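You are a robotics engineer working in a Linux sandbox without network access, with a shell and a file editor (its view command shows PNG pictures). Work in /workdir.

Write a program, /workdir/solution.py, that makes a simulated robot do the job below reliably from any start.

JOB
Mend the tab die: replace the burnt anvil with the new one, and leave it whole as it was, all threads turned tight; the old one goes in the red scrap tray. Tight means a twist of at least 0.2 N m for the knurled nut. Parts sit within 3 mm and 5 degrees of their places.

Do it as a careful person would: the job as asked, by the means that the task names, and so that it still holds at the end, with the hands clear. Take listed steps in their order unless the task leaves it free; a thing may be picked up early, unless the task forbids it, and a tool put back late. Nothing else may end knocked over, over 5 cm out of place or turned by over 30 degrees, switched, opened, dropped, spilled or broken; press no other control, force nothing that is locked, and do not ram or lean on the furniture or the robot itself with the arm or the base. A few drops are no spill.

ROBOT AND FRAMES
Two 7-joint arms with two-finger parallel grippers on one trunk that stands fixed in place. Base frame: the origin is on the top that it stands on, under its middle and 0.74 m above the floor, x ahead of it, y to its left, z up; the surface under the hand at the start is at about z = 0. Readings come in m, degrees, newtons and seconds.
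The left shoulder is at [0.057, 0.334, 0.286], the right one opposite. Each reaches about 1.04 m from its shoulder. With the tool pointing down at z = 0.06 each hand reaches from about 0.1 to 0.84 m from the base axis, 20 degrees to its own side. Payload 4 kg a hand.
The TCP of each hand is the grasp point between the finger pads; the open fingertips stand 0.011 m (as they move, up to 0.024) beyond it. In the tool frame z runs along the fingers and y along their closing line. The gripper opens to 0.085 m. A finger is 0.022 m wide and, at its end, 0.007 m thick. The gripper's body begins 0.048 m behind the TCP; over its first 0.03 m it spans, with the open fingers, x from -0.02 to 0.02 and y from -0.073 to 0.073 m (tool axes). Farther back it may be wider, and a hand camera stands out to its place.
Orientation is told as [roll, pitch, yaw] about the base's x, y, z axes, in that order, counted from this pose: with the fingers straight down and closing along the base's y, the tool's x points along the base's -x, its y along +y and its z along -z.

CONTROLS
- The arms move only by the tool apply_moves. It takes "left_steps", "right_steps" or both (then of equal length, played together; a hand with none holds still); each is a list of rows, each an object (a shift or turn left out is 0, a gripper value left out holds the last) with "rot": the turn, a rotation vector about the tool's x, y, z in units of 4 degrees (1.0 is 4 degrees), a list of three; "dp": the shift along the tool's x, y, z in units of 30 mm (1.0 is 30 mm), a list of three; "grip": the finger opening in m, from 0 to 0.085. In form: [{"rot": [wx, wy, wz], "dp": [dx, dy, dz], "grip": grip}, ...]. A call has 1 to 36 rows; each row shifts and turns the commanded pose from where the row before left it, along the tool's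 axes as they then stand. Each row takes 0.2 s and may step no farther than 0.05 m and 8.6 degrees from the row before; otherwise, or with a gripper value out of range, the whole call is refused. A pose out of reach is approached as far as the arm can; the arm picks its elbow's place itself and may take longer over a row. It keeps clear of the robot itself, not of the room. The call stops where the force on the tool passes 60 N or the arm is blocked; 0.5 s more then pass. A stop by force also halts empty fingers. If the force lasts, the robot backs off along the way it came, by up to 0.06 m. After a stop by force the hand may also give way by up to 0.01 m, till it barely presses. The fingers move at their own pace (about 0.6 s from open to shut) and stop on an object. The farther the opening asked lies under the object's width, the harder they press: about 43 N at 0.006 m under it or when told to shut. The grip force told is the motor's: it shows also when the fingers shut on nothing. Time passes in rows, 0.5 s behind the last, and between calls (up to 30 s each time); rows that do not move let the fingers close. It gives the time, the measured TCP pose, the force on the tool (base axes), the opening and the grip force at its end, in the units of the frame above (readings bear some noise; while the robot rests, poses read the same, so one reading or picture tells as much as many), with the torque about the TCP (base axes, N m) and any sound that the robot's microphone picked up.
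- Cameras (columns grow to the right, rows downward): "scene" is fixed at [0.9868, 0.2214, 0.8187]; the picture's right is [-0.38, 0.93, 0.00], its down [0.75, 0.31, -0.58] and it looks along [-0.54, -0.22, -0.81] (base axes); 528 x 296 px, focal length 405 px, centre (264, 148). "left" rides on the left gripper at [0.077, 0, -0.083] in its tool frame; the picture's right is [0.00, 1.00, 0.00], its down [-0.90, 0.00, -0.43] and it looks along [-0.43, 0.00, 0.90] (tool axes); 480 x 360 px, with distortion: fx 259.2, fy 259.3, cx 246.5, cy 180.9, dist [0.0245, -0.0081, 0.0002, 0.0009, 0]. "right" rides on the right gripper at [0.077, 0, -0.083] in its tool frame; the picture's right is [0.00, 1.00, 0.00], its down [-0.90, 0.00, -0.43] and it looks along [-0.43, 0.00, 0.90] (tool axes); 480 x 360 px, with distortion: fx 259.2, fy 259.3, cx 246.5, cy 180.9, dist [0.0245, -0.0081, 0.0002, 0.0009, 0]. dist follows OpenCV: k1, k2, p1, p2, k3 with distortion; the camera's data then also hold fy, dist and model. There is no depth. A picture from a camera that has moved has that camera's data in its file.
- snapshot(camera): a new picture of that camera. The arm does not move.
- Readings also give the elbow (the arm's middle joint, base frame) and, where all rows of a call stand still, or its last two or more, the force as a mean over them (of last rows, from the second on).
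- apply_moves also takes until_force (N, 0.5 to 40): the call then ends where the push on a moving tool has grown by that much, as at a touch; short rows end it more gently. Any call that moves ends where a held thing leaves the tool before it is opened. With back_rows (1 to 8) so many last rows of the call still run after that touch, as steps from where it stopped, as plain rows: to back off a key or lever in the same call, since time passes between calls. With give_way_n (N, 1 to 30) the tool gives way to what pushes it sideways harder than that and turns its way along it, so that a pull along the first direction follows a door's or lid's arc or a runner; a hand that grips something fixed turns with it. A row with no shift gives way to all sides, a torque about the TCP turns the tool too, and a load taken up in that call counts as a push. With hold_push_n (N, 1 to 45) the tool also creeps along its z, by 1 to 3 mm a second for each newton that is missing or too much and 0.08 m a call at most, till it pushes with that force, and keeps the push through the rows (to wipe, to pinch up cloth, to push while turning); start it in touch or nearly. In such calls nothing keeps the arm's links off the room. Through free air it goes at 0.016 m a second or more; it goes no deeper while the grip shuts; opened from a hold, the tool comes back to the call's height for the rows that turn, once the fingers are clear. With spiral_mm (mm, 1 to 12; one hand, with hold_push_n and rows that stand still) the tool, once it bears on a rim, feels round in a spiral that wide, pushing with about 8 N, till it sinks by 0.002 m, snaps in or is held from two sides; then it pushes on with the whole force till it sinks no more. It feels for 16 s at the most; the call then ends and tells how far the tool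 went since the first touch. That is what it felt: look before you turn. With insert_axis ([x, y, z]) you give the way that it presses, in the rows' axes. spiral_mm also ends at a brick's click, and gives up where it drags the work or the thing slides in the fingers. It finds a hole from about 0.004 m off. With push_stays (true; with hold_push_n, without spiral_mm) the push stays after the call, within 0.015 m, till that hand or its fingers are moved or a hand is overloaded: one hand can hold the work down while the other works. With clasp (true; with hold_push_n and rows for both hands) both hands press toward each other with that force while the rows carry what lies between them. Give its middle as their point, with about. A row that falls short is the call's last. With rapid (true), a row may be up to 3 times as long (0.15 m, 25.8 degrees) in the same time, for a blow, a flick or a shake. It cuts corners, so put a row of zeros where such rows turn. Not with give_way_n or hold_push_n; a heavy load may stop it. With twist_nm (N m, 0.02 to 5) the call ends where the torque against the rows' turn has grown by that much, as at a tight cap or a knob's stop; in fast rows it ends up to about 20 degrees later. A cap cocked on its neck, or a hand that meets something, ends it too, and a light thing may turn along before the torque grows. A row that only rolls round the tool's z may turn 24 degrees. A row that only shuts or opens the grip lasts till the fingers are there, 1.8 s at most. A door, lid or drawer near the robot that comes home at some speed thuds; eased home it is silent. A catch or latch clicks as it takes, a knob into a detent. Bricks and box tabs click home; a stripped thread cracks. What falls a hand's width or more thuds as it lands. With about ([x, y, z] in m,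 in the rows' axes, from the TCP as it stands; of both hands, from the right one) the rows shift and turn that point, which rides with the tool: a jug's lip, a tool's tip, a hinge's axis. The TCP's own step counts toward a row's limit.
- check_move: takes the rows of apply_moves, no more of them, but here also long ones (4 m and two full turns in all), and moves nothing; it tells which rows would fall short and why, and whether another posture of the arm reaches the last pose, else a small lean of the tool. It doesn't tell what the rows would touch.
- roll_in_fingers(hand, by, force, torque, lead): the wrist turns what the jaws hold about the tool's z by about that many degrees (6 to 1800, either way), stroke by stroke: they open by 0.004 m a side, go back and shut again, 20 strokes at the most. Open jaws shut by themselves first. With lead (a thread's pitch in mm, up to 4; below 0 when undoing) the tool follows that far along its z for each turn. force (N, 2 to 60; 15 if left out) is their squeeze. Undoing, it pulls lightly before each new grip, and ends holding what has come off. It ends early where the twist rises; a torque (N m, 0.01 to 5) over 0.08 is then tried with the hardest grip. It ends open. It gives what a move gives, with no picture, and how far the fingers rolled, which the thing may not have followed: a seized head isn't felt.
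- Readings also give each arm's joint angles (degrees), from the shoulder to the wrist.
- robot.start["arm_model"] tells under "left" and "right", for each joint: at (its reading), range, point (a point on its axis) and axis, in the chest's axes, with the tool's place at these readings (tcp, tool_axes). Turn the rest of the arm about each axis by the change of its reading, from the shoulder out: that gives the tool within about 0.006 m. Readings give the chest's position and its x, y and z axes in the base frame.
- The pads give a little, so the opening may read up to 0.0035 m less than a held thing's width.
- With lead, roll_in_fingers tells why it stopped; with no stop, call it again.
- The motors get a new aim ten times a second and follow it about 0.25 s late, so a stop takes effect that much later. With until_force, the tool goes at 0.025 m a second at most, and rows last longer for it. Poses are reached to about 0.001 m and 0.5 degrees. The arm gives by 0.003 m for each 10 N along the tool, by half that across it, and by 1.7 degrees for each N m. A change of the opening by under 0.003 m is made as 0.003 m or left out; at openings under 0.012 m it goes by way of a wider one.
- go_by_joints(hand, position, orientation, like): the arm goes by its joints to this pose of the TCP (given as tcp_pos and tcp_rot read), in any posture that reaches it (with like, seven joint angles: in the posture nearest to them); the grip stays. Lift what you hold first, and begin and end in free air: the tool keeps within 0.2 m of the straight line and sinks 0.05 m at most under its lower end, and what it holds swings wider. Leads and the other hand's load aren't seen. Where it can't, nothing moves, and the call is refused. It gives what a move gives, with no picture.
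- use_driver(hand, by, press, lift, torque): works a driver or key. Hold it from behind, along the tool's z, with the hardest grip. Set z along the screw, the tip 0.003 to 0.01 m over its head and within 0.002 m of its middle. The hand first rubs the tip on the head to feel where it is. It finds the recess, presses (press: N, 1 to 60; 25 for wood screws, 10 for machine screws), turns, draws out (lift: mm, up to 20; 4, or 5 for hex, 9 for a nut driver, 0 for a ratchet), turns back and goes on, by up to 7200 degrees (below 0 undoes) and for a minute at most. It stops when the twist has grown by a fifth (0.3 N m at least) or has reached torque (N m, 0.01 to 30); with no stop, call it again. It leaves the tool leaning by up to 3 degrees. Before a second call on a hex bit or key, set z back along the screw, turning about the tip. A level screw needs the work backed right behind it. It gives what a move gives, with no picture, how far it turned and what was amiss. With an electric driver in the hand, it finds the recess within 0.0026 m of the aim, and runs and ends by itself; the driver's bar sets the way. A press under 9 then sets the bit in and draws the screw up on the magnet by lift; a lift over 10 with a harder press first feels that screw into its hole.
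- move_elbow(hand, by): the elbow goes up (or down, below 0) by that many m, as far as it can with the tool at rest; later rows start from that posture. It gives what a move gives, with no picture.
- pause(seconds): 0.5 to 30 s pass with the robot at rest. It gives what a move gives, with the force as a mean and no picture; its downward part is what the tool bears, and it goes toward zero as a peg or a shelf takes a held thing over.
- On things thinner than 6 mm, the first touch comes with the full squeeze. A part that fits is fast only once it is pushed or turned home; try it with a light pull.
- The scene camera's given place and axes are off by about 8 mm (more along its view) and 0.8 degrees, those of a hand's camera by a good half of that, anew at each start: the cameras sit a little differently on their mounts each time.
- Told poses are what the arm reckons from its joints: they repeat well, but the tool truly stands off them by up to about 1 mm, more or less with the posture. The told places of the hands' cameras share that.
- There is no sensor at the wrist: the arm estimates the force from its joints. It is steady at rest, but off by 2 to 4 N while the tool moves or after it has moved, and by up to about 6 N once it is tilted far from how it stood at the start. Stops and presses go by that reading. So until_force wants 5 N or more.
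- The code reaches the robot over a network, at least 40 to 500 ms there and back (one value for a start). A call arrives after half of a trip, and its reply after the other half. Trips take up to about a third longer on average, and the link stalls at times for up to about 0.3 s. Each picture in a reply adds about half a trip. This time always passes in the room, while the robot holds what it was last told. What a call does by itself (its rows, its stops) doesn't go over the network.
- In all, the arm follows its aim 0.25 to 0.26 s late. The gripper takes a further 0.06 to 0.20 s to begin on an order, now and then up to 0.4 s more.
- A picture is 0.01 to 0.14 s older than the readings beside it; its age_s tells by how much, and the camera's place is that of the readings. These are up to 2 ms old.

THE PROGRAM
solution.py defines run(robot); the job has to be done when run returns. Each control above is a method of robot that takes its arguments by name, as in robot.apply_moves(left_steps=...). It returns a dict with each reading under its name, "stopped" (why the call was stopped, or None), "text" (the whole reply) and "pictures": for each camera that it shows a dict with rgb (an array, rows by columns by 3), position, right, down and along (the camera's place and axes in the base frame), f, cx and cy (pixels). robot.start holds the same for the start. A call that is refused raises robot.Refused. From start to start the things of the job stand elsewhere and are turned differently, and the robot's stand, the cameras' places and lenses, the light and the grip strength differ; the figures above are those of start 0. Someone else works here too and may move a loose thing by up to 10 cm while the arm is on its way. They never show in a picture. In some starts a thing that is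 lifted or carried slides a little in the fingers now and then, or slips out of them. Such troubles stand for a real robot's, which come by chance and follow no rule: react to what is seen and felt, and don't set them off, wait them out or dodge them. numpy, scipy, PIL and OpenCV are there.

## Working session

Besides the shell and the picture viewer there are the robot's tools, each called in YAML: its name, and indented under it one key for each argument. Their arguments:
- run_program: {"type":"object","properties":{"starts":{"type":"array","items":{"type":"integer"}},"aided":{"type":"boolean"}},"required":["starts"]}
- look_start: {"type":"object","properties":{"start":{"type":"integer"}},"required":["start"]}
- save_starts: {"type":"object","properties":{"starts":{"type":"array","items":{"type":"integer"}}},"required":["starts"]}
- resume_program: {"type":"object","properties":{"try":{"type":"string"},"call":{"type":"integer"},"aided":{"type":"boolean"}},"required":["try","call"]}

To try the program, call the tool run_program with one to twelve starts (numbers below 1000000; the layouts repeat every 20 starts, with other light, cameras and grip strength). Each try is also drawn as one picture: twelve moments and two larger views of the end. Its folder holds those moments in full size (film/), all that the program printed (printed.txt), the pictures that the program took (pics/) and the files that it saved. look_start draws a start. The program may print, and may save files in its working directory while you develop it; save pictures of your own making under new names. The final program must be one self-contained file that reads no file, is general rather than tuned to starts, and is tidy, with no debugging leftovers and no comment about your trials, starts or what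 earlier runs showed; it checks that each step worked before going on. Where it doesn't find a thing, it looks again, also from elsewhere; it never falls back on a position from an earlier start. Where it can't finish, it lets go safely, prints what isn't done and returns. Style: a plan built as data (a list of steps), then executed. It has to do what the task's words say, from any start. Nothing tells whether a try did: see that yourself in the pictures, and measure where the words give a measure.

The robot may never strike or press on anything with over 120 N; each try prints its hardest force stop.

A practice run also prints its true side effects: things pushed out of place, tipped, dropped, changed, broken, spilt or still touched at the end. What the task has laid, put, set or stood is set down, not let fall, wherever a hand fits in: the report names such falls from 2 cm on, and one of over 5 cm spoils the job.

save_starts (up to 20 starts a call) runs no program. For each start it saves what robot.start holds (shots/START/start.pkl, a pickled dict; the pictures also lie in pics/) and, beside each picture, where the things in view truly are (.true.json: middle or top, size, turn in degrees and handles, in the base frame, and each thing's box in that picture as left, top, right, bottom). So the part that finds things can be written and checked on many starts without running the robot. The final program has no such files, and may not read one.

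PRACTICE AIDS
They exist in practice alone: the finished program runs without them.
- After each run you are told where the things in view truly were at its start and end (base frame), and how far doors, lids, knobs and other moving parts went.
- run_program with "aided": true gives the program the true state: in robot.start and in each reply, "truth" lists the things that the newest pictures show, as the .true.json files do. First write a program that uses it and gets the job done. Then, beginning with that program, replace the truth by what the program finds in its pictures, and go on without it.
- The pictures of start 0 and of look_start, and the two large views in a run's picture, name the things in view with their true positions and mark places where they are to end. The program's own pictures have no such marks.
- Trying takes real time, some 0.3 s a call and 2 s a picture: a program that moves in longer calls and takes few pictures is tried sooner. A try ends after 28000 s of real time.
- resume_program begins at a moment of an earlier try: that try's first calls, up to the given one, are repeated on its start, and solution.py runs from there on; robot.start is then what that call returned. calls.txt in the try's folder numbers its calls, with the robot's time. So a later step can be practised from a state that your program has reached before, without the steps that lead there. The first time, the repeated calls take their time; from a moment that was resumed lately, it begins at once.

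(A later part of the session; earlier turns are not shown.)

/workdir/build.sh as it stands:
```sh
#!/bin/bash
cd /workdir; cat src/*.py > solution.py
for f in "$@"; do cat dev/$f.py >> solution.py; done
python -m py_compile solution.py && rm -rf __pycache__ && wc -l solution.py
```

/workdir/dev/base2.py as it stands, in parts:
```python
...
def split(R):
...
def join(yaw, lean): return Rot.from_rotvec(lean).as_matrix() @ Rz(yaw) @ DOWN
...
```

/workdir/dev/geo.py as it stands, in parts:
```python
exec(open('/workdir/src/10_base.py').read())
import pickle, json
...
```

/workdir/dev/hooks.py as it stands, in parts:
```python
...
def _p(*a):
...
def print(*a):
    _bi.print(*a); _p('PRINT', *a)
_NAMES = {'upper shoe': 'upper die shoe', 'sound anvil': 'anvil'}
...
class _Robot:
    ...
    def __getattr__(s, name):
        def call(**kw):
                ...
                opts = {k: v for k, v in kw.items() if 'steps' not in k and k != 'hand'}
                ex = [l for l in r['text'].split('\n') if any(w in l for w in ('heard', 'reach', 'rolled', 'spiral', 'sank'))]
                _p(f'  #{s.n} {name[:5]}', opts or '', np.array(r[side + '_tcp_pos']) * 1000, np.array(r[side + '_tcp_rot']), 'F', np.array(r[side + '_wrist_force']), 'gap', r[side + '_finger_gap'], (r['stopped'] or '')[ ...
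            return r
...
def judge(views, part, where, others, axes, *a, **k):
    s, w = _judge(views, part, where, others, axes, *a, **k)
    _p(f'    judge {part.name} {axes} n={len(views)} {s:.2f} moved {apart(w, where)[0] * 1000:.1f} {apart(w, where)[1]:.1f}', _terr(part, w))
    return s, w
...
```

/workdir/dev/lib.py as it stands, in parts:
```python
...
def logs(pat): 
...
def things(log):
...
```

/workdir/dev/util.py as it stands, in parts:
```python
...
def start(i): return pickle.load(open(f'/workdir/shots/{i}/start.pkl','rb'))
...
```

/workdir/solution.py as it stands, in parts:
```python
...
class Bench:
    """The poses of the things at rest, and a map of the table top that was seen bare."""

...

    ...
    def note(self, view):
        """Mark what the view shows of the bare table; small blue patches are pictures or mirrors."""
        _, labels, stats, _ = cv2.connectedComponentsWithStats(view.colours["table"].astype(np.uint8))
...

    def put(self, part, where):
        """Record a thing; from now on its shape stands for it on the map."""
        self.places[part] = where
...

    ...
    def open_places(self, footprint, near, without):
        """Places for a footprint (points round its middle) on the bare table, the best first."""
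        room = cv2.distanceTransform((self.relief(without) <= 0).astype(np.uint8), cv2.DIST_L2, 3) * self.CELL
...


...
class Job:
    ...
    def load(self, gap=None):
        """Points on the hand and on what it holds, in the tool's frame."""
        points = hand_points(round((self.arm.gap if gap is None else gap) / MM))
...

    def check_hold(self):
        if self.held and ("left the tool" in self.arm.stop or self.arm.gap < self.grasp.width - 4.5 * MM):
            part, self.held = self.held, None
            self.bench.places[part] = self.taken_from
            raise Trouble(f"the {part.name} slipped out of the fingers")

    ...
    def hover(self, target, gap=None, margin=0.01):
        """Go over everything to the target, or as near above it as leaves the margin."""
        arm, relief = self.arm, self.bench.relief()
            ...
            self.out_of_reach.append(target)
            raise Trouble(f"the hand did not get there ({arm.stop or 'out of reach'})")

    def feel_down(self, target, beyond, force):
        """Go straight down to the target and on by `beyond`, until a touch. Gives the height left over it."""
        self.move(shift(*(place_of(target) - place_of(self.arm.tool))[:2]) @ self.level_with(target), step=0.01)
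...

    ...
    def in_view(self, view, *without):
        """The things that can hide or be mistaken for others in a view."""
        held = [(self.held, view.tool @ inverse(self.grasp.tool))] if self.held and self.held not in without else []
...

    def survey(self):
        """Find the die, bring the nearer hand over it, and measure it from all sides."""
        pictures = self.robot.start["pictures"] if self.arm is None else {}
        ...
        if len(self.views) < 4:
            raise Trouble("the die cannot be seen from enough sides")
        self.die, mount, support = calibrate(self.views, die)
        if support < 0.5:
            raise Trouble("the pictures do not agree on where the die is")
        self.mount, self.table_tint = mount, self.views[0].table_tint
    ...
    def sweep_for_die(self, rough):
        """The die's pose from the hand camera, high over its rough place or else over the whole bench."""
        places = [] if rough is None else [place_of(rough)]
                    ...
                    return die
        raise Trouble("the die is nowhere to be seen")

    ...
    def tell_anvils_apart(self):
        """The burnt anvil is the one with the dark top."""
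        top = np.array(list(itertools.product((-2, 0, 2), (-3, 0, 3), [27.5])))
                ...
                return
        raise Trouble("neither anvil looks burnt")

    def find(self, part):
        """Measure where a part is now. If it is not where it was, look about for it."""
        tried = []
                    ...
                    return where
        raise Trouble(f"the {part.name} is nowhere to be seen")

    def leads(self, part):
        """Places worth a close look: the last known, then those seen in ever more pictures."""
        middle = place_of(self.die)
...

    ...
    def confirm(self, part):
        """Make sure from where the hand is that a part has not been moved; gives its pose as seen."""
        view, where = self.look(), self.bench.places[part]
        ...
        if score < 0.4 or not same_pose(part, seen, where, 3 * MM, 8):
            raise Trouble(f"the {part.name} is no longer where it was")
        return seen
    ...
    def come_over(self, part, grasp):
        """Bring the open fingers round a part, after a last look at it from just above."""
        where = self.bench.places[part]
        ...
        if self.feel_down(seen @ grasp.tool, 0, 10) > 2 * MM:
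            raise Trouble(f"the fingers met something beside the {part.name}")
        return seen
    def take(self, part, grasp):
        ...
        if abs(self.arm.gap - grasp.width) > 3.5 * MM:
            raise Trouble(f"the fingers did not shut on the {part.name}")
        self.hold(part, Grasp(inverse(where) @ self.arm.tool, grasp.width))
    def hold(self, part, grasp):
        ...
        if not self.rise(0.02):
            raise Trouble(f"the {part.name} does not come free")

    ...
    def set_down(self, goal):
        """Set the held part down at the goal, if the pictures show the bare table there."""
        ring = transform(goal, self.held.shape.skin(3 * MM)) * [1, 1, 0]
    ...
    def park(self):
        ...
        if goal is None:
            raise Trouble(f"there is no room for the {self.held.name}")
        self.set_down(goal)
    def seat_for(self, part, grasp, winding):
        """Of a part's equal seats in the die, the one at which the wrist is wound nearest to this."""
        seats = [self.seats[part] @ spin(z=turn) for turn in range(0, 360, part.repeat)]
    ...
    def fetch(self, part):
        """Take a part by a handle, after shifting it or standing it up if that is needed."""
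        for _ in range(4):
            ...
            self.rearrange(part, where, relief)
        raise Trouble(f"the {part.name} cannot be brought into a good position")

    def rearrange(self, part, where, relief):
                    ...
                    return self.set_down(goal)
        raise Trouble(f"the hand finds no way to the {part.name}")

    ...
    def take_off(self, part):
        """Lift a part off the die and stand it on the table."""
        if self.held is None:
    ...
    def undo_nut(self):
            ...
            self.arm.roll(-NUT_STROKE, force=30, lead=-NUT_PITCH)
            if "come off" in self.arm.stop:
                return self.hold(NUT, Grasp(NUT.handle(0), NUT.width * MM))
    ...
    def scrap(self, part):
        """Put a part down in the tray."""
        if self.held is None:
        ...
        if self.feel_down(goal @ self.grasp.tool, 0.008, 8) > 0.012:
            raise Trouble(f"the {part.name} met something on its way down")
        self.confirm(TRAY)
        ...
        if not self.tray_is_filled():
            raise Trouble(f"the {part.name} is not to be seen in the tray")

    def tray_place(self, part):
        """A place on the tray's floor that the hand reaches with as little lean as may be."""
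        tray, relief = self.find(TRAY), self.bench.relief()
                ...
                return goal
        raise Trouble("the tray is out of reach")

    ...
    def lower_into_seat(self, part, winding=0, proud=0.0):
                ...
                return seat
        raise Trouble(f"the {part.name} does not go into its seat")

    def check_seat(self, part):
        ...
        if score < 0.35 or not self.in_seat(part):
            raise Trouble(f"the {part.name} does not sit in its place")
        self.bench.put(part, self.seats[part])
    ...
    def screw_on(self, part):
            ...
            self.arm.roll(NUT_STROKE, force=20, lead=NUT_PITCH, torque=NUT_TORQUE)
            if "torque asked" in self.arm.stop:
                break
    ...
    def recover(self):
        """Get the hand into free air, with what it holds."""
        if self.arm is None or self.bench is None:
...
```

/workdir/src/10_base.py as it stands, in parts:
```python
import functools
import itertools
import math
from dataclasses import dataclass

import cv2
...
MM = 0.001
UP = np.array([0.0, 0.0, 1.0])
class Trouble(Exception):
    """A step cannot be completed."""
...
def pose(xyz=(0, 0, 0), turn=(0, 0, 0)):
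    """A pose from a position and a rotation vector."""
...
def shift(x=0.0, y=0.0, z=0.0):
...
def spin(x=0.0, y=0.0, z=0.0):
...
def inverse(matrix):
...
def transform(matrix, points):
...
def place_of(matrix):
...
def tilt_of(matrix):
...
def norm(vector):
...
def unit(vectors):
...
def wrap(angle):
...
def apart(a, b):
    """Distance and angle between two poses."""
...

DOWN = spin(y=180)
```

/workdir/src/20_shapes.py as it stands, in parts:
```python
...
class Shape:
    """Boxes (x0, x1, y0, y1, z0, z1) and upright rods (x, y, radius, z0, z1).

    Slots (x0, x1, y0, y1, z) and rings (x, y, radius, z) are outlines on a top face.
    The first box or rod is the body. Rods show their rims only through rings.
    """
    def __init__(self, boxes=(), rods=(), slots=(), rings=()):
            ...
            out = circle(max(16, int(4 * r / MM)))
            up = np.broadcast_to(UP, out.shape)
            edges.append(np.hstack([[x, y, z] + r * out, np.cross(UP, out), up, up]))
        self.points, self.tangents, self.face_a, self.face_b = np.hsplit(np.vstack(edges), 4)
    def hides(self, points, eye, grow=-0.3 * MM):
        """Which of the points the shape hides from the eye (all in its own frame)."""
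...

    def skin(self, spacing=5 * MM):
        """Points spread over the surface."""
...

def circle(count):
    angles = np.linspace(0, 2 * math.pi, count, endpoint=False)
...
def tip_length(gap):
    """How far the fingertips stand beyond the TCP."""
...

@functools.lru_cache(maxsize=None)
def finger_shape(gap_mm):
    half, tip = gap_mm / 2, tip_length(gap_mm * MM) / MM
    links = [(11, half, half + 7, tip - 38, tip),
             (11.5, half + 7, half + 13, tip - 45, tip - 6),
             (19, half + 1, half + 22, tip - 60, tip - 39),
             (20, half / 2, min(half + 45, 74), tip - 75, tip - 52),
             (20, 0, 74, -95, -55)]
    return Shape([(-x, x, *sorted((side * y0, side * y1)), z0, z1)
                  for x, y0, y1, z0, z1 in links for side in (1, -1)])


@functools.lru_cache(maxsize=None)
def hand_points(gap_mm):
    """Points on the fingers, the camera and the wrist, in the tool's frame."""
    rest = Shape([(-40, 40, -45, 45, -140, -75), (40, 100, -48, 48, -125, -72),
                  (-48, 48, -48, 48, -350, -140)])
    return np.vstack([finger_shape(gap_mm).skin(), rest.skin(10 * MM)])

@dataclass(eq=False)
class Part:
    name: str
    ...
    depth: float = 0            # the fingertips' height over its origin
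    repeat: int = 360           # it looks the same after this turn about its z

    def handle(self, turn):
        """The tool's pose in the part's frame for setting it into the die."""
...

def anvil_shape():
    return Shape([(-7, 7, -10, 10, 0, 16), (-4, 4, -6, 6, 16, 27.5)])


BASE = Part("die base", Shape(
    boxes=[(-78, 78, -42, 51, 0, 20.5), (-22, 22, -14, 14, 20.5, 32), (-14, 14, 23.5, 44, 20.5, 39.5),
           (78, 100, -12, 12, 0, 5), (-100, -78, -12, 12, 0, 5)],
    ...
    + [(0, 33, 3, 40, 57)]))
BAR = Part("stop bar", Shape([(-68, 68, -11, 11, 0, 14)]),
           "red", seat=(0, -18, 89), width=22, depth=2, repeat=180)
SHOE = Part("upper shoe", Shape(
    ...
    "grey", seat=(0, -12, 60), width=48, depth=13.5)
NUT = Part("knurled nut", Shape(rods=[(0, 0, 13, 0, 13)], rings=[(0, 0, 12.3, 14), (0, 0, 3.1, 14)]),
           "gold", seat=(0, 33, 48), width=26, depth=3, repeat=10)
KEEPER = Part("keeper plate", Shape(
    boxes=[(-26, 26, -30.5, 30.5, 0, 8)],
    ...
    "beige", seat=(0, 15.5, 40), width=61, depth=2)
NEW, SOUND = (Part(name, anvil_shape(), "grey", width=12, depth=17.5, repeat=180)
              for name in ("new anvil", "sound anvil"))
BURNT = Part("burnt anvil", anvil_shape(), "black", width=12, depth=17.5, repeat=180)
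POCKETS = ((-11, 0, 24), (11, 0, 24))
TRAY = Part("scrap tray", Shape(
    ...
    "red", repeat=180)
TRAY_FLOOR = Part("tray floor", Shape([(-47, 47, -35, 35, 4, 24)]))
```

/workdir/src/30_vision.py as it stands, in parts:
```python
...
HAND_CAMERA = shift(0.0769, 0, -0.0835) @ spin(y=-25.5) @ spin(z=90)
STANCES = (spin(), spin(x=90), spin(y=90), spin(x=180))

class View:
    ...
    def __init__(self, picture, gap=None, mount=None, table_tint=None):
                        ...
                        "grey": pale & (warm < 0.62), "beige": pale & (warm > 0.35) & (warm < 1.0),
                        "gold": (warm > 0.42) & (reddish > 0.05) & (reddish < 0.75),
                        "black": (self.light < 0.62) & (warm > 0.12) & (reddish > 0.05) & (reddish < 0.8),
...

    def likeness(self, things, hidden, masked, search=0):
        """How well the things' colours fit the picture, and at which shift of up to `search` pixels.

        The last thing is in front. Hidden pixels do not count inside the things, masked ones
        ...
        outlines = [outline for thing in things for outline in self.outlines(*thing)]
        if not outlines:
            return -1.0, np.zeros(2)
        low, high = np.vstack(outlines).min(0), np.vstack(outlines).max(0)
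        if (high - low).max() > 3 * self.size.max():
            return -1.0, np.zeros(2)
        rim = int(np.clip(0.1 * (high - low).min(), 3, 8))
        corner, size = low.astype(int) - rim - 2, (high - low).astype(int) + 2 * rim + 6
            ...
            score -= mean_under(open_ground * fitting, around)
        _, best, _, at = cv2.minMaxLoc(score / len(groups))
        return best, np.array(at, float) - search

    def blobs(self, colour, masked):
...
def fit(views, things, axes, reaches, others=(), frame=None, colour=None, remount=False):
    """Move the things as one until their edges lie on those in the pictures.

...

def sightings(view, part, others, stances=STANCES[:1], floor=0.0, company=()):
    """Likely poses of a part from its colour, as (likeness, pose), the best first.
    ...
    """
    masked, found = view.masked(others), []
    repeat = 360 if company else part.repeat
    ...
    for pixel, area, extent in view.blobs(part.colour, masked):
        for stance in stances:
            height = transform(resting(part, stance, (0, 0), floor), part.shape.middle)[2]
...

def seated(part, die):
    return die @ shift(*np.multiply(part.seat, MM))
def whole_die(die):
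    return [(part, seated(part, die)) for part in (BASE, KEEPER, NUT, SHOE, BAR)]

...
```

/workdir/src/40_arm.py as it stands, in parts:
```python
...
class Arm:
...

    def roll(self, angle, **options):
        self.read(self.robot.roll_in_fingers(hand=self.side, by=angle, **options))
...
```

View /workdir/v/a.png

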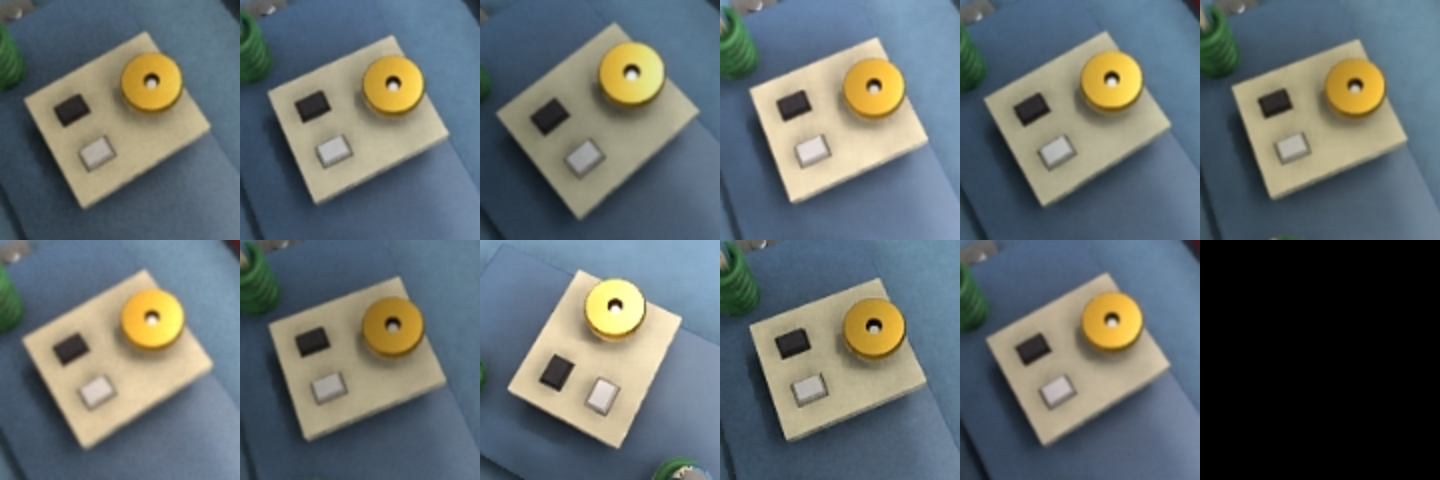

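```bash
cd /workdir && cp -r src /tmp/src_v1 && python - <<'EOF'
p='src/20_shapes.py'; s=open(p).read()
def rep(a,b,n=1):
    global s
    assert s.count(a)>=1, a
    s=s.replace(a,b)
rep('''    Slots (x0, x1, y0, y1, z) and rings (x, y, radius, z) are outlines on a top face.
    The first box or rod is the body. Rods show their rims only through rings.''','''    Slots (x0, x1, y0, y1, z) and rings (x, y, radius, z) are outlines on a top face; a ring
    at height 0 is on the underside. The first box or rod is the body.''')
rep('''            up = np.broadcast_to(UP, out.shape)
            edges.append(np.hstack([[x, y, z] + r * out, np.cross(UP, out), up, up]))''','''            face = np.broadcast_to(UP if z else -UP, out.shape)
            edges.append(np.hstack([[x, y, z] + r * out, np.cross(UP, out), face, face]))''')
a=s.index('    def skin(self'); b=s.index('def circle(')
s=s[:a]+'''    @functools.lru_cache(maxsize=None)
    def skin(self, spacing=4 * MM):
        """Points spread over the surface."""
        def steps(low, high):
            return np.linspace(low, high, 2 + int((high - low) / spacing))

        points = []
        for box in self.boxes:
            grid = np.stack(np.meshgrid(*(steps(*span) for span in box)), -1).reshape(-1, 3)
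            points.append(grid[((grid == box[:, 0]) | (grid == box[:, 1])).any(1)])
        for x, y, radius, z0, z1 in self.rods:
            hoops = [(radius, z) for z in steps(z0, z1)] + list(itertools.product(steps(0, radius)[:-1], (z0, z1)))
            points += [[x, y, z] + r * circle(1 + int(2 * math.pi * r / spacing)) for r, z in hoops]
        return np.vstack(points)


'''+s[b:]
rep('''@functools.lru_cache(maxsize=None)
def hand_points(gap_mm):
    """Points on the fingers, the camera and the wrist, in the tool's frame."""
    rest = Shape([(-40, 40, -45, 45, -140, -75), (40, 100, -48, 48, -125, -72),
                  (-48, 48, -48, 48, -350, -140)])
    return np.vstack([finger_shape(gap_mm).skin(), rest.skin(10 * MM)])
''','''WRIST = Shape([(-40, 40, -45, 45, -140, -75), (40, 100, -48, 48, -125, -72), (-48, 48, -48, 48, -350, -140)])


def hand_points(gap):
    """Points on the fingers, the camera and the wrist, in the tool's frame."""
    return np.vstack([finger_shape(round(gap / MM)).skin(), WRIST.skin(10 * MM)])
''')
a=s.index('BASE = Part('); b=s.index('BAR = Part(')
s=s[:a]+'''BASE = Part("die base", Shape([(-78, 78, -42, 51, 0, 20.5), (-22, 22, -14, 14, 20.5, 32)]), "blue")
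POSTS = Part("stud, pillars and clamps", Shape(
    boxes=[(-14, 14, 23.5, 44, 20.5, 39.5), (78, 100, -12, 12, 0, 5), (-100, -78, -12, 12, 0, 5)],
    rods=[(x, -18, r, 20, top) for x in (-54, 54) for r, top in ((12, 61), (6, 98.5))] + [(0, 33, 3, 40, 57)]))
'''+s[b:]
rep('''NUT = Part("knurled nut", Shape(rods=[(0, 0, 13, 0, 13)], rings=[(0, 0, 12.3, 14), (0, 0, 3.1, 14)]),
           "gold", seat=(0, 33, 48), width=26, depth=3, repeat=10)''','''NUT = Part("knurled nut", Shape(
    rods=[(0, 0, 13, 0, 13)], rings=[(0, 0, r, z) for r in (12.3, 3.1) for z in (0, 14)]),
    "gold", seat=(0, 33, 48), width=26, depth=3, repeat=10)''')
open(p,'w').write(s)

p='src/30_vision.py'; s=open(p).read()
rep('STANCES = (spin(), spin(x=90), spin(y=90), spin(x=180))','UPRIGHT = spin()\nSTANCES = (UPRIGHT, spin(x=90), spin(y=90), spin(x=-90), spin(y=-90), spin(x=180))')
rep('"gold": (warm > 0.42)','"gold": (warm > 0.7)')
rep('''    def likeness(self, things, hidden, masked, search=0):
        """How well the things' colours fit the picture, and at which shift of up to `search` pixels.
''','''    def lookalikes(self, part, others):
        """The pixels of the fingers and of those other things that can be mistaken for a part."""
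        colours = (part.colour,) if part.colour in ("red", "gold") else ("grey", "beige", "gold", "red", "black")
        return self.masked([thing for thing in others if thing[0].colour in colours])

    def likeness(self, things, hidden, masked, search=0):
        """The best of the likenesses, and the shift in pixels at which it is found."""
        _, best, _, at = cv2.minMaxLoc(self.likenesses(things, hidden, masked, search))
        return best, np.array(at, float) - search

    def likenesses(self, things, hidden, masked, search):
        """How well the things' colours fit the picture, for each shift of up to `search` pixels.
''')
rep('''        if not outlines:
            return -1.0, np.zeros(2)
        low, high = np.vstack(outlines).min(0), np.vstack(outlines).max(0)
        if (high - low).max() > 3 * self.size.max():
            return -1.0, np.zeros(2)
''','''        if not outlines or np.ptp(np.vstack(outlines), axis=0).max() > 3 * self.size.max():
            return np.full((2 * search + 1,) * 2, -1, np.float32)
        low, high = np.vstack(outlines).min(0), np.vstack(outlines).max(0)
''')
rep('''        _, best, _, at = cv2.minMaxLoc(score / len(groups))
        return best, np.array(at, float) - search
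''','''        return score / len(groups)
''')
rep('stances=STANCES[:1], floor','stances=(UPRIGHT,), floor')
rep('masked, found = view.masked(others), []','masked, found = view.lookalikes(part, others), []')
rep('(BASE, KEEPER, NUT, SHOE, BAR)]','(BASE, POSTS, KEEPER, NUT, SHOE, BAR)]')
rep('''def seated(part, die):''','''def all_turns(part, step):
    """Turns spread evenly, about `step` degrees apart, over all the ways that a part can lie."""
    count = int(4 * math.pi / math.radians(step) ** 2)
    tilts = np.degrees(np.arccos(np.linspace(1, -1, count)))
    return [spin(z=137.5 * index) @ spin(y=tilt) @ spin(z=yaw)
            for index, tilt in enumerate(tilts) for yaw in range(0, part.repeat, step)]


def tumbled(views, part, others, near):
    """Likely poses of a part that may lie any way up and at any height, as (likeness, pose)."""
    masks = [view.lookalikes(part, others) for view in views]
    for step, spread, spacing in ((60, (0.04, 0.04, 0.06), 0.004), (20, (0.012, 0.012, 0.012), 0.002)):
        grid = near + np.array(list(itertools.product(*(np.arange(-r, r + MM, spacing) for r in spread))))
        grid, found = grid[(grid[:, 2] > 0) & (grid[:, 2] < 0.12)], []
        shifts = [np.clip(view.project(grid) - view.project(near), -120, 120).round().astype(int) for view in views]
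        for turn in all_turns(part, step):
            centred, total = turn @ shift(*-part.shape.middle), 0
            for view, masked, pixels in zip(views, masks, shifts):
                search = int(np.abs(pixels).max())
                scores = view.likenesses([(part, shift(*near) @ centred)], masked, masked, search)
                total += scores[pixels[:, 1] + search, pixels[:, 0] + search] / len(views)
            found.append((total.max(), shift(*grid[total.argmax()]) @ centred))
        found.sort(key=lambda item: -item[0])
        if found[0][0] < 0.15:
            return []
        near = transform(found[0][1], part.shape.middle)
    return found


def seated(part, die):''')
open(p,'w').write(s)
EOF
cat > dev/t3.py <<'EOF'
exec(open('/workdir/dev/lib.py').read())
P = {p.name: p for p in (BASE, POSTS, BAR, SHOE, NUT, KEEPER, NEW, BURNT, SOUND, TRAY)}
N = {'upper shoe': 'upper die shoe'}
def case(run, idx, part):
    log = next(logs(run))[1]; E = [log[i] for i in idx]
    views = [View(e['pic'], e['gap'], e['mount'], e['tint']) for e in E]
    others = [(P[n], w) for n, w in E[0]['places'].items() if n != part.name] + [(POSTS, E[0]['places']['die base'])]
    t = next(t for t in E[0]['truth'] if t['name'] == N.get(part.name, part.name))
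    t0 = time.time(); found = tumbled(views, part, others, np.array(t['centre']) + [0.015, -0.012, 0.02]); t1 = time.time()
    mid = (part.shape.corners.min(0) + part.shape.corners.max(0)) / 2
    print(run, part.name, 'true tilt', t['tilt'], f'time {t1 - t0:.1f}')
    out = []
    for sc, w in distinct(found, part, 16):
        s, w2 = judge(views, part, w, others, 'xyzXYZ', (8, 4, 2, 1.5))
        out.append((s, sc, tilt_of(w), tilt_of(w2), (transform(w2, mid) - t['centre']) * 1000))
    for o in sorted(out, key=lambda o: -o[0])[:5]: print('   %.2f from %.2f tilt %.0f -> %.0f' % o[:4], o[4])
    print('   fit time', round(time.time() - t1, 1))
if __name__ == '__main__':
    case('017_start3', (33, 34, 35), BURNT)
    case('017_start1', (43, 44, 45), NEW)
    case('017_start6', (36, 37, 38), NEW)
    case('017_start6', (42, 43, 44), NEW)
    case('017_start6', (1, 3, 5), BAR)
    case('017_start6', (27, 28, 30), NUT)
EOF
python dev/t3.py
```

```text
017_start3 burnt anvil true tilt 52 time 3.5
   0.65 from 0.50 tilt 57 -> 51 [-0.39  0.41  0.09]
   0.64 from 0.50 tilt 57 -> 53 [-0.81  0.69 -0.32]
   0.64 from 0.49 tilt 45 -> 52 [-0.57  0.58 -0.14]
   0.64 from 0.49 tilt 73 -> 53 [-0.96  0.6  -0.68]
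   0.60 from 0.52 tilt 129 -> 139 [-1.5   3.56 -7.73]
   fit time 1.6
017_start1 new anvil true tilt 48 time 3.0
   0.80 from 0.66 tilt 75 -> 47 [1.56 0.67 0.34]
   0.80 from 0.67 tilt 48 -> 48 [1.61 0.66 0.26]
   0.76 from 0.65 tilt 90 -> 57 [2.83 0.63 0.33]
   0.76 from 0.61 tilt 48 -> 58 [2.93 0.73 0.17]
   0.75 from 0.63 tilt 48 -> 58 [3.   0.73 0.16]
   fit time 1.5
017_start6 new anvil true tilt 0 time 2.7
   0.74 from 0.61 tilt 0 -> 1 [-0.13  0.56  0.21]
   0.74 from 0.71 tilt 0 -> 1 [-0.13  0.57  0.23]
   0.73 from 0.69 tilt 16 -> 1 [-0.14  0.54  0.16]
   0.71 from 0.61 tilt 23 -> 2 [-0.09  0.55  0.21]
   0.66 from 0.71 tilt 180 -> 177 [  0.15   0.93 -11.2 ]
   fit time 1.6
017_start6 new anvil true tilt 0 time 3.2
   0.75 from 0.66 tilt 169 -> 159 [-3.46 -1.61 -6.9 ]
   0.71 from 0.58 tilt 145 -> 168 [-2.3 -0.3 -9.4]
   0.70 from 0.57 tilt 140 -> 157 [-3.55  2.62 -7.33]
   0.70 from 0.59 tilt 20 -> 2 [0.24 0.11 0.27]
   0.70 from 0.64 tilt 169 -> 161 [-2.5  -1.67 -6.37]
   fit time 1.7Traceback (most recent call last):
  File "/workdir/dev/t3.py", line 23, in <module>
    case('017_start6', (1, 3, 5), BAR)
    ~~~~^^^^^^^^^^^^^^^^^^^^^^^^^^^^^^
  File "/workdir/dev/t3.py", line 7, in case
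    others = [(P[n], w) for n, w in E[0]['places'].items() if n != part.name] + [(POSTS, E[0]['places']['die base'])]
                                                                                         ~~~~~~~~~~~~~~^^^^^^^^^^^^
KeyError: 'die base'
```

```bash
cd /workdir && cat > src/50_bench.py <<'EOF'


# ---------------------------------------------------------------------------
# The bench: what is known to be where, and where there is room
# ---------------------------------------------------------------------------

class Bench:
    """The poses of the things at rest, and a map of the table top that was seen bare."""

    CELL, CELLS = 2 * MM, 600

    def __init__(self, middle):
        self.places, self.doubtful = {}, set()
        self.corner = middle[:2] - self.CELL * self.CELLS / 2
        columns, rows = np.meshgrid(np.arange(self.CELLS), np.arange(self.CELLS))
        self.ground = np.c_[self.corner + self.CELL * np.c_[columns.ravel(), rows.ravel()], 0 * rows.ravel()]
        self.bare = np.zeros((self.CELLS, self.CELLS), np.uint8)

    def others(self, *parts):
        return [(part, where) for part, where in self.places.items() if part not in parts]

    def cells(self, points):
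        return np.clip(np.round((points[:, :2] - self.corner) / self.CELL), 0, self.CELLS - 1).astype(np.int32)

    def lookup(self, grid, points):
        columns, rows = self.cells(points).T
        return grid[rows, columns]

    def note(self, view):
        """Mark what the view shows of the bare table; small blue patches are pictures or mirrors."""
        _, labels, stats, _ = cv2.connectedComponentsWithStats(view.colours["table"].astype(np.uint8))
        areas = np.r_[0, stats[1:, 4]]
        table = (areas > max(0.25 * areas.max(), 5000))[labels].astype(np.uint8)
        pixels = view.project(self.ground).reshape(self.CELLS, self.CELLS, 2).astype(np.float32)
        self.bare |= cv2.remap(table, pixels, None, cv2.INTER_NEAREST)

    def put(self, part, where):
        """Record a thing; from now on its shape stands for it on the map."""
        self.places[part] = where
        self.doubtful.discard(part)
        self.bare |= self.footprints([(part, where)])

    def suppose(self, part, where):
        """Record where a thing should be, until it has been looked at closely."""
        self.places[part] = where
        self.doubtful.add(part)

    def forget(self, place):
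        """Something has changed here: the table counts as taken until it is seen bare again."""
        cv2.circle(self.bare, self.cells(place[None])[0].tolist(), int(0.05 / self.CELL), 0, -1)
        self.bare |= self.footprints(self.others())

    def footprints(self, things):
        mask = np.zeros_like(self.bare)
        for part, where in things:
            for solid in part.shape.solids:
                cv2.fillConvexPoly(mask, cv2.convexHull(self.cells(transform(where, solid))), 1)
        return cv2.dilate(mask, disc(4))

    def hills(self):
        """Heights that stand for whatever may be where the table was never seen bare."""
        unknown = cv2.morphologyEx(1 - self.bare, cv2.MORPH_OPEN, disc(1))
        heights = np.minimum(cv2.distanceTransform(unknown, cv2.DIST_L2, 3) * self.CELL * 2.5, 0.28)
        return cv2.dilate(heights, disc(2))

    def relief(self, *without):
        """Heights over the table, with some room to spare round everything."""
        heights = np.zeros(self.bare.shape, np.float32)
        for part, where in self.others(*without):
            for solid in part.shape.solids:
                corners, top = transform(where, solid), np.zeros_like(heights)
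                cv2.fillConvexPoly(top, cv2.convexHull(self.cells(corners)), corners[:, 2].max())
                heights = np.maximum(heights, top)
        return np.maximum(cv2.dilate(heights, disc(2)), self.hills())

    def headroom(self, relief, points):
        return (points[:, 2] - self.lookup(relief, points)).min()

    def open_from_above(self, points, margin):
        """Whether the points can come straight down to where they are, past all known things."""
        points = points[points[:, 2] < 0.13]
        return not any(part.shape.hides(transform(inverse(where), points), 1000 * where[2, :3], margin).any()
                       for part, where in self.others())

    def buries(self, part, where):
        """Whether a part at this pose would be sunk in the table or in the die's base."""
        points = transform(inverse(self.places[BASE]), transform(where, part.shape.skin()))
        low, high = BASE.shape.boxes[0].T
        return points[:, 2].min() < -2 * MM or ((points > low + 2 * MM) & (points < high - 2 * MM)).all(1).any()

    def open_places(self, footprint, near, without):
        """Places for a footprint (points round its middle) on the bare table, the best first."""
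        room = cv2.distanceTransform((self.relief(without) <= 0).astype(np.uint8), cv2.DIST_L2, 3) * self.CELL
        ranked = []
        for offset in itertools.product(np.arange(-0.3, 0.31, 0.015), repeat=2):
            xy = near[:2] + offset
            least = self.lookup(room, footprint[:, :2] + xy).min()
            if least > 0.012:
                ranked.append((norm(offset) - 4 * min(least, 0.035), xy))
        return [xy for _, xy in sorted(ranked, key=lambda item: item[0])]
EOF
cat > src/55_grasps.py <<'EOF'


# ---------------------------------------------------------------------------
# Ways to hold a part
# ---------------------------------------------------------------------------

PITCHES = (0, 18, -18, 30, -30, 36, -36, 54, -54, 60, -60)


@dataclass
class Grasp:
    tool: np.ndarray        # the tool's pose in the part's frame
    width: float
    slack: float = 0.016    # by how much the open fingers stand wider

    @property
    def opening(self):
        return self.width + self.slack


def handles(part):
    """The grasps with which a part goes into the die and out of it."""
    turns = range(0, 360, 15) if part is NUT else (180, 0)
    return [Grasp(part.handle(turn), part.width * MM) for turn in turns]


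def free_grasps(part, where):
    """Grasps of a part whichever way it lies, as (merit, grasp), in groups that turn the tool alike.

    The fingers close level, along one of the part's axes, on two patches that face each other.
    """
    skin, middle = transform(where, part.shape.skin(1.5 * MM)), transform(where, part.shape.middle)
    skin = skin[::1 + len(skin) // 3000]
    for axis, side, pitch in itertools.product(where[:3, :3].T, (1, -1), PITCHES):
        if abs(axis[2]) > 0.85:
            continue
        frame = hand_pose(middle, math.degrees(math.atan2(-side * axis[0], side * axis[1]))) @ spin(y=pitch)
        points, group = transform(inverse(frame), skin), []
        for across, depth in itertools.product(np.arange(-24, 25, 3) * MM, np.arange(-15, 13, 1.5) * MM):
            held = points[(np.abs(points[:, 0] - across) < 10 * MM) & (points[:, 2] < depth - MM)]
            if len(held) < 8:
                continue
            low, high = held[:, 1].min(), held[:, 1].max()
            patches = held[held[:, 1] < low + MM], held[held[:, 1] > high - MM]
            contact = [patch.mean(0)[[0, 2]] for patch in patches]
            if not 0.007 < high - low < 0.066 or norm(contact[0] - contact[1]) > 0.45 * (high - low):
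                continue
            bite = min(min(np.ptp(patch[:, [0, 2]], axis=0).min() for patch in patches), 0.008)
            merit = bite / 0.008 - abs(pitch) / 200 - norm(np.mean(contact, 0)) / 0.05 - abs(across) / 0.1
            tool = frame @ shift(across, (low + high) / 2, depth - tip_length(high - low))
            if min(depth - z for _, z in contact) > 2.5 * MM:
                group.append((merit, Grasp(inverse(where) @ tool, high - low)))
        yield sorted(group, key=lambda item: -item[0])


def stances_for(part, grasp):
    """The ways in which a part so held can be stood on the table, the most upright first."""
    fingers = np.vstack([finger_shape(round(gap / MM)).corners for gap in (grasp.width, grasp.opening)])
    tools = [resting(part, stance, (0, 0)) @ grasp.tool for stance in STANCES]
    return [stance for stance, tool in zip(STANCES, tools)
            if tilt_of(tool @ DOWN) < 63 and transform(tool, fingers)[:, 2].min() > 1.5 * MM]
EOF
cat > src/60_job.py <<'EOF'


# ---------------------------------------------------------------------------
# Moving about over the bench, and looking
# ---------------------------------------------------------------------------

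class Worker:
    def __init__(self, robot):
        self.robot = robot
        self.arm = self.bench = self.die = self.mount = self.table_tint = None
        self.held = self.grasp = None
        self.views, self.seats, self.out_of_reach = [], {}, []

    def held_pose(self, tool=None):
        return (self.arm.tool if tool is None else tool) @ inverse(self.grasp.tool)

    def load(self, gap=None):
        """Points on the hand and on what it holds, in the tool's frame."""
        points = hand_points(self.arm.gap if gap is None else gap)
        if self.held is None:
            return points
        return np.vstack([points, transform(inverse(self.grasp.tool), self.held.shape.skin())])

    def check_hold(self):
        if self.held and ("left the tool" in self.arm.stop or self.arm.gap < self.grasp.width - 4.5 * MM):
            part, where, self.held = self.held, self.held_pose(), None
            below = self.seats[part][2, 3] if norm((where - self.seats[part])[:2, 3]) < 0.02 else 0
            self.bench.suppose(part, resting(part, where, transform(where, part.shape.middle), below))
            raise Trouble(f"the {part.name} slipped out of the fingers")

    def move(self, *targets, **options):
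        arrived = self.arm.move(*targets, **options)
        self.check_hold()
        return arrived

    def rise(self, height):
        return self.move(lifted(self.arm.tool, height), step=0.008)

    def hover(self, target, gap=None, margin=0.02):
        """Go over everything to the target, or as near above it as leaves the margin."""
        arm, relief = self.arm, self.bench.relief()
        points = np.vstack([self.load(), self.load(gap)])
        needed = [tool[2, 3] - self.bench.headroom(relief, transform(tool, points))
                  for tool in arm.path([target], 0.008, 5)]
        end = lifted(target, max(0, needed[-1] + margin - target[2, 3]))
        level = max(needed) + max(margin, 0.012)
        route = [lifted(tool, level - tool[2, 3]) for tool in (arm.tool, end) if level > tool[2, 3] + MM] + [end]
        if not self.move(*route, step=0.025 if self.held else 0.04, grip=gap):
            self.out_of_reach.append(target)
            raise Trouble(f"the hand did not get there ({arm.stop or 'out of reach'})")

    def feel_down(self, target, beyond, force):
        """Go straight down to the target and on by `beyond`, until a touch. Gives the height left over it."""
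        self.move(lifted(target, self.arm.tool[2, 3] - target[2, 3]), step=0.01)
        self.move(lifted(target, -beyond), step=0.002, until_force=force)
        return self.arm.tool[2, 3] - target[2, 3]

    def can_reach(self, tool):
        return (self.arm.reaches(tool) and self.arm.reaches(lifted(tool, 0.04))
                and not any(same_pose(BASE, tool, other, 0.03, 8) for other in self.out_of_reach))

    def fits(self, tool, gap, hills, margin=0.003):
        """Whether the open hand can come straight down to this pose."""
        points = transform(tool, hand_points(gap))
        return (self.can_reach(tool) and points[:, 2].min() > MM and self.bench.headroom(hills, points) > 0
                and self.bench.open_from_above(points, margin))

    def look(self):
        picture = self.robot.snapshot(camera=self.arm.side)["pictures"][self.arm.side]
        view = View(picture, self.arm.gap, self.mount, self.table_tint)
        if apart(view.tool, self.arm.tool)[0] < 3 * MM:
            self.arm.tool = view.tool
        if self.mount is not None:
            self.bench.note(view)
        self.views = self.views[-7:] + [view]
        return view

    def viewpoint(self, xyz, winding, offset):
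        """The tool at an offset from a place that it points at; it leans if the place is far or near."""
        for lean, unwind in itertools.product((0, 10, -10, 20, 30, 40), (1, 0.7)):
            tool = self.arm.pointing(xyz, winding * unwind, lean) @ shift(*offset)
            if self.can_reach(tool):
                return tool
        raise Trouble("a place is out of the hand camera's reach")

    def look_at(self, xyz, winding=0.0, distance=0.12):
        self.hover(self.viewpoint(xyz, winding, (0.1 * distance - 0.012, 0, -distance)), None if self.held else WIDE)
        return self.look()

    def in_view(self, view, *without):
        """The things that can hide or be mistaken for others in a view."""
        held = [(self.held, self.held_pose(view.tool))] if self.held and self.held not in without else []
        return self.bench.others(*without) + held


# ---------------------------------------------------------------------------
# Finding things
# ---------------------------------------------------------------------------

SURVEY = [(0, (0.05, 0.0, -0.26)), (-110, (0.03, -0.07, -0.22)), (-55, (0.0, 0.05, -0.17)),
          (0, (0.01, -0.07, -0.19)), (55, (0.0, -0.05, -0.17)), (110, (0.03, 0.07, -0.22))]


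class Finder(Worker):
    def survey(self):
        """Find the die, bring the nearer hand over it, and measure it from all sides."""
        pictures = self.robot.start["pictures"] if self.arm is None else {}
        score, die = 0, None
        for camera in ("scene", "left", "right"):
            picture = pictures.get(camera) or self.robot.snapshot(camera=camera)["pictures"][camera]
            score, die = max((score, die), spot_die(View(picture)), key=lambda found: found[0])
            if score > 0.55:
                break
        if self.arm is None:
            middle = place_of(die) if score > 0.35 else np.array([0.5, 0.01, 0.0])
            self.arm, spare = sorted((Arm(self.robot, side) for side in ("left", "right")),
                                     key=lambda arm: norm(arm.shoulder - middle))
            spare.fold_away()
        die = self.sweep_for_die(die if score > 0.35 else None)
        views = [self.look() for winding, offset in SURVEY if self.move(self.viewpoint(place_of(die), winding, offset))]
        if len(views) < 4:
            raise Trouble("the die cannot be seen from enough sides")
        self.die, mount, support = calibrate(views, die)
        if support < 0.5:
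            raise Trouble("the pictures do not agree on where the die is")
        self.views, self.mount, self.table_tint = views, mount, views[0].table_tint
        self.bench = Bench(place_of(self.die))
        for view in views:
            self.bench.note(view)
        self.seats = dict(whole_die(self.die))
        for part, where in self.seats.items():
            self.bench.put(part, where)
        self.assign_pockets(0)

    def sweep_for_die(self, rough):
        """The die's pose from the hand camera, high over its rough place or else over the whole bench."""
        places = [] if rough is None else [place_of(rough)]
        places += [self.arm.shoulder * [1, 1, 0] + transform(spin(z=-self.arm.sign * bearing), [0.48, 0, 0])
                   for bearing in (0, 30, -30)]
        for place in places:
            if self.move(self.viewpoint(place, 0, (0.04, 0, -0.30)), grip=WIDE):
                score, die = spot_die(self.look())
                if score > 0.45:
                    return die
        raise Trouble("the die is nowhere to be seen")

    def assign_pockets(self, burnt):
        self.seats[BURNT] = self.seats[NEW] = self.die @ shift(*np.multiply(POCKETS[burnt], MM))
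        self.seats[SOUND] = self.die @ shift(*np.multiply(POCKETS[1 - burnt], MM))
        for part in (BURNT, SOUND):
            self.bench.put(part, self.seats[part])

    def tell_anvils_apart(self):
        """The burnt anvil is the one with the dark top."""
        top = np.array(list(itertools.product((-2, 0, 2), (-3, 0, 3), [27.5])))
        for winding in (0, 60, -60):
            view = self.look_at(transform(self.die, [0, 0, 0.05]), winding, 0.1)
            pixels = [view.project(transform(self.die, (top + pocket) * MM)).round().astype(int) for pocket in POCKETS]
            light = [np.median(view.light[v, u]) for u, v in map(np.transpose, pixels)]
            if min(light) < 0.6 * max(light):
                return self.assign_pockets(int(np.argmin(light)))
        raise Trouble("neither anvil looks burnt")

    def find(self, part):
        """Measure where a part is now. If it is not where it was, look about for it."""
        tried = []
        for guess in self.leads(part):
            if len(tried) < 10 and not any(norm((guess - other)[:2]) < 0.02 for other in tried):
                tried.append(guess)
                where = self.inspect(part, guess)
                if where is not None:
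                    self.bench.put(part, where)
                    return where
        raise Trouble(f"the {part.name} is nowhere to be seen")

    def leads(self, part):
        """Places worth a close look: the last known, then those seen in ever more pictures."""
        middle = place_of(self.die)
        last = self.bench.places.get(part)
        if last is not None:
            yield transform(last, part.shape.middle)
        yield from self.glimpses(part, self.views if last is None else self.views[-3:])
        places = [middle if last is None else place_of(last) * [1, 1, 0], middle]
        places += [transform(self.die, 0.17 * side) for side in circle(6)]
        for place, winding in zip(places, itertools.cycle((0, 90, -90))):
            if 0.25 < norm((place - self.arm.shoulder)[:2]) < 0.8:
                yield from self.glimpses(part, [self.look_at(place, winding, 0.25)])

    def glimpses(self, part, views):
        found = [item for view in views for item in sightings(view, part, self.in_view(view, part), part.stances)[:8]]
        middles = [transform(where, part.shape.middle) for score, where in sorted(found, key=lambda item: -item[0])
                   if score > 0.25]
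        return [middle for middle in middles if norm(middle - place_of(self.die)) < 0.38
                and 0.2 < norm((middle - self.arm.shoulder)[:2]) < 0.95]

    def inspect(self, part, guess):
        """Look closely at a place; gives the part's pose if it is there, whichever way it lies."""
        last = self.bench.places.get(part)
        winding = 0 if last is None or part is NUT else self.arm.winding(last @ part.handle(180))
        winding = winding if abs(winding) < 90 else wrap(winding + 180)
        distance = 0.16 if part is TRAY else 0.12
        views = [self.look_at(guess, winding, distance)]
        others = self.in_view(views[0], part)
        if last is not None and part not in self.bench.doubtful:
            score, where = judge(views, part, last, others, "xyZ")
            if score > 0.6 and same_pose(part, where, last, 2 * MM, 4):
                return where
        if part is not TRAY:
            views += [self.look_at(guess, 0.4 * winding + turn, distance) for turn in (-75, 75)]
            others = self.in_view(views[0], part)

        def best(starts, axes, reaches):
            starts = [item for item in starts if norm((transform(item[1], part.shape.middle) - guess)[:2]) < 0.05]
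            found = [judge(views, part, where, others, axes, reaches) for _, where in distinct(starts, part, 14)]
            return max((item for item in found if not self.bench.buries(part, item[1])),
                       key=lambda item: item[0], default=(0, None))

        starts = [] if last is None else [(1, last)]
        score, where = best(starts + sightings(views[0], part, others, part.stances), "xyZ", (4, 2, 1.5))
        if part is not TRAY:
            starts = [(1, start) for start in (last, where) if start is not None]
            if score < 0.62:
                starts += tumbled(views, part, others, guess)
            free_score, free = best(starts, "xyzXYZ", (8, 4, 2, 1.5))
            if free_score > max(score + 0.05, 0.55) and not (score > 0.5 and same_pose(part, free, where, 2 * MM, 3)):
                return free
        return where if score > 0.5 else None

    def confirm(self, part):
        """Make sure from where the hand is that a part has not been moved; gives its pose as seen."""
        view, where = self.look(), self.bench.places[part]
        score, seen = judge([view], part, where, self.in_view(view, part), "xyZ", (3, 1.5))
        if score < 0.4 or not same_pose(part, seen, where, 3 * MM, 8):
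            self.bench.suppose(part, where)
            raise Trouble(f"the {part.name} is no longer where it was")
        return seen

    def check_grasp(self):
        """Measure how far the held part has slid along the fingers."""
        view, found = self.look(), []
        for slide in np.arange(-3, 13, 3) * MM:
            score, where = judge([view], self.held, self.held_pose(view.tool @ shift(z=slide)),
                                 self.bench.others(), "z", (3, 1.5), view.tool)
            found.append((score - 6 * apart(where, self.held_pose(view.tool))[0], where))
        score, where = max(found, key=lambda item: item[0])
        if score > 0.3:
            self.grasp = dataclasses.replace(self.grasp, tool=inverse(where) @ view.tool)
        return view

    def in_seat(self, part, distance=0.002, angle=4):
        return same_pose(part, self.bench.places[part], self.seats[part], distance, angle)

    def on_table(self, part):
        return transform(self.bench.places[part], part.shape.corners)[:, 2].min() < 0.003


# ---------------------------------------------------------------------------
# Taking things and setting them down
# ---------------------------------------------------------------------------

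class Handler(Finder):
    def come_over(self, part, grasp):
        """Bring the open fingers round a part, after a last look at it from just above."""
        where = self.bench.places[part]
        tool = where @ grasp.tool
        top = transform(where, part.shape.corners)[:, 2].max()
        tips = transform(tool, hand_points(grasp.opening))[:, 2].min()
        self.hover(lifted(tool, top - tips + 0.008), grasp.opening, margin=0.004)
        seen = self.confirm(part)
        if part is NUT:
            seen = shift(*(place_of(seen) - place_of(where))) @ where
        self.bench.suppose(part, seen)
        if self.feel_down(seen @ grasp.tool, 0, 10) > 2 * MM:
            self.bench.forget(place_of(seen))
            raise Trouble(f"the fingers met something beside the {part.name}")
        return seen

    def take(self, part, grasp):
        where = self.come_over(part, grasp)
        self.arm.grip(0)
        if abs(self.arm.gap - grasp.width) > 3.5 * MM:
            raise Trouble(f"the fingers did not shut on the {part.name}")
        self.lift(part, dataclasses.replace(grasp, tool=inverse(where) @ self.arm.tool))

    def lift(self, part, grasp):
        where = self.bench.places.pop(part)
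        self.held, self.grasp = part, grasp
        if not self.rise(0.02):
            self.held = None
            self.bench.suppose(part, where)
            raise Trouble(f"the {part.name} does not come free")

    def release(self, where):
        part, self.held = self.held, None
        self.arm.grip(self.grasp.opening)
        self.bench.put(part, where)
        self.rise(0.035)

    def seat_for(self, part, grasp, winding):
        """Of a part's equal seats in the die, the one at which the wrist is wound nearest to this."""
        seats = [self.seats[part] @ spin(z=turn) for turn in range(0, 360, part.repeat)]
        return min(seats, key=lambda seat: abs(self.arm.winding(seat @ grasp.tool) - winding))

    def best_handle(self, part):
        """A handle that the hand can take now and bring to the part's seat, or None."""
        where, hills = self.bench.places[part], self.bench.hills()
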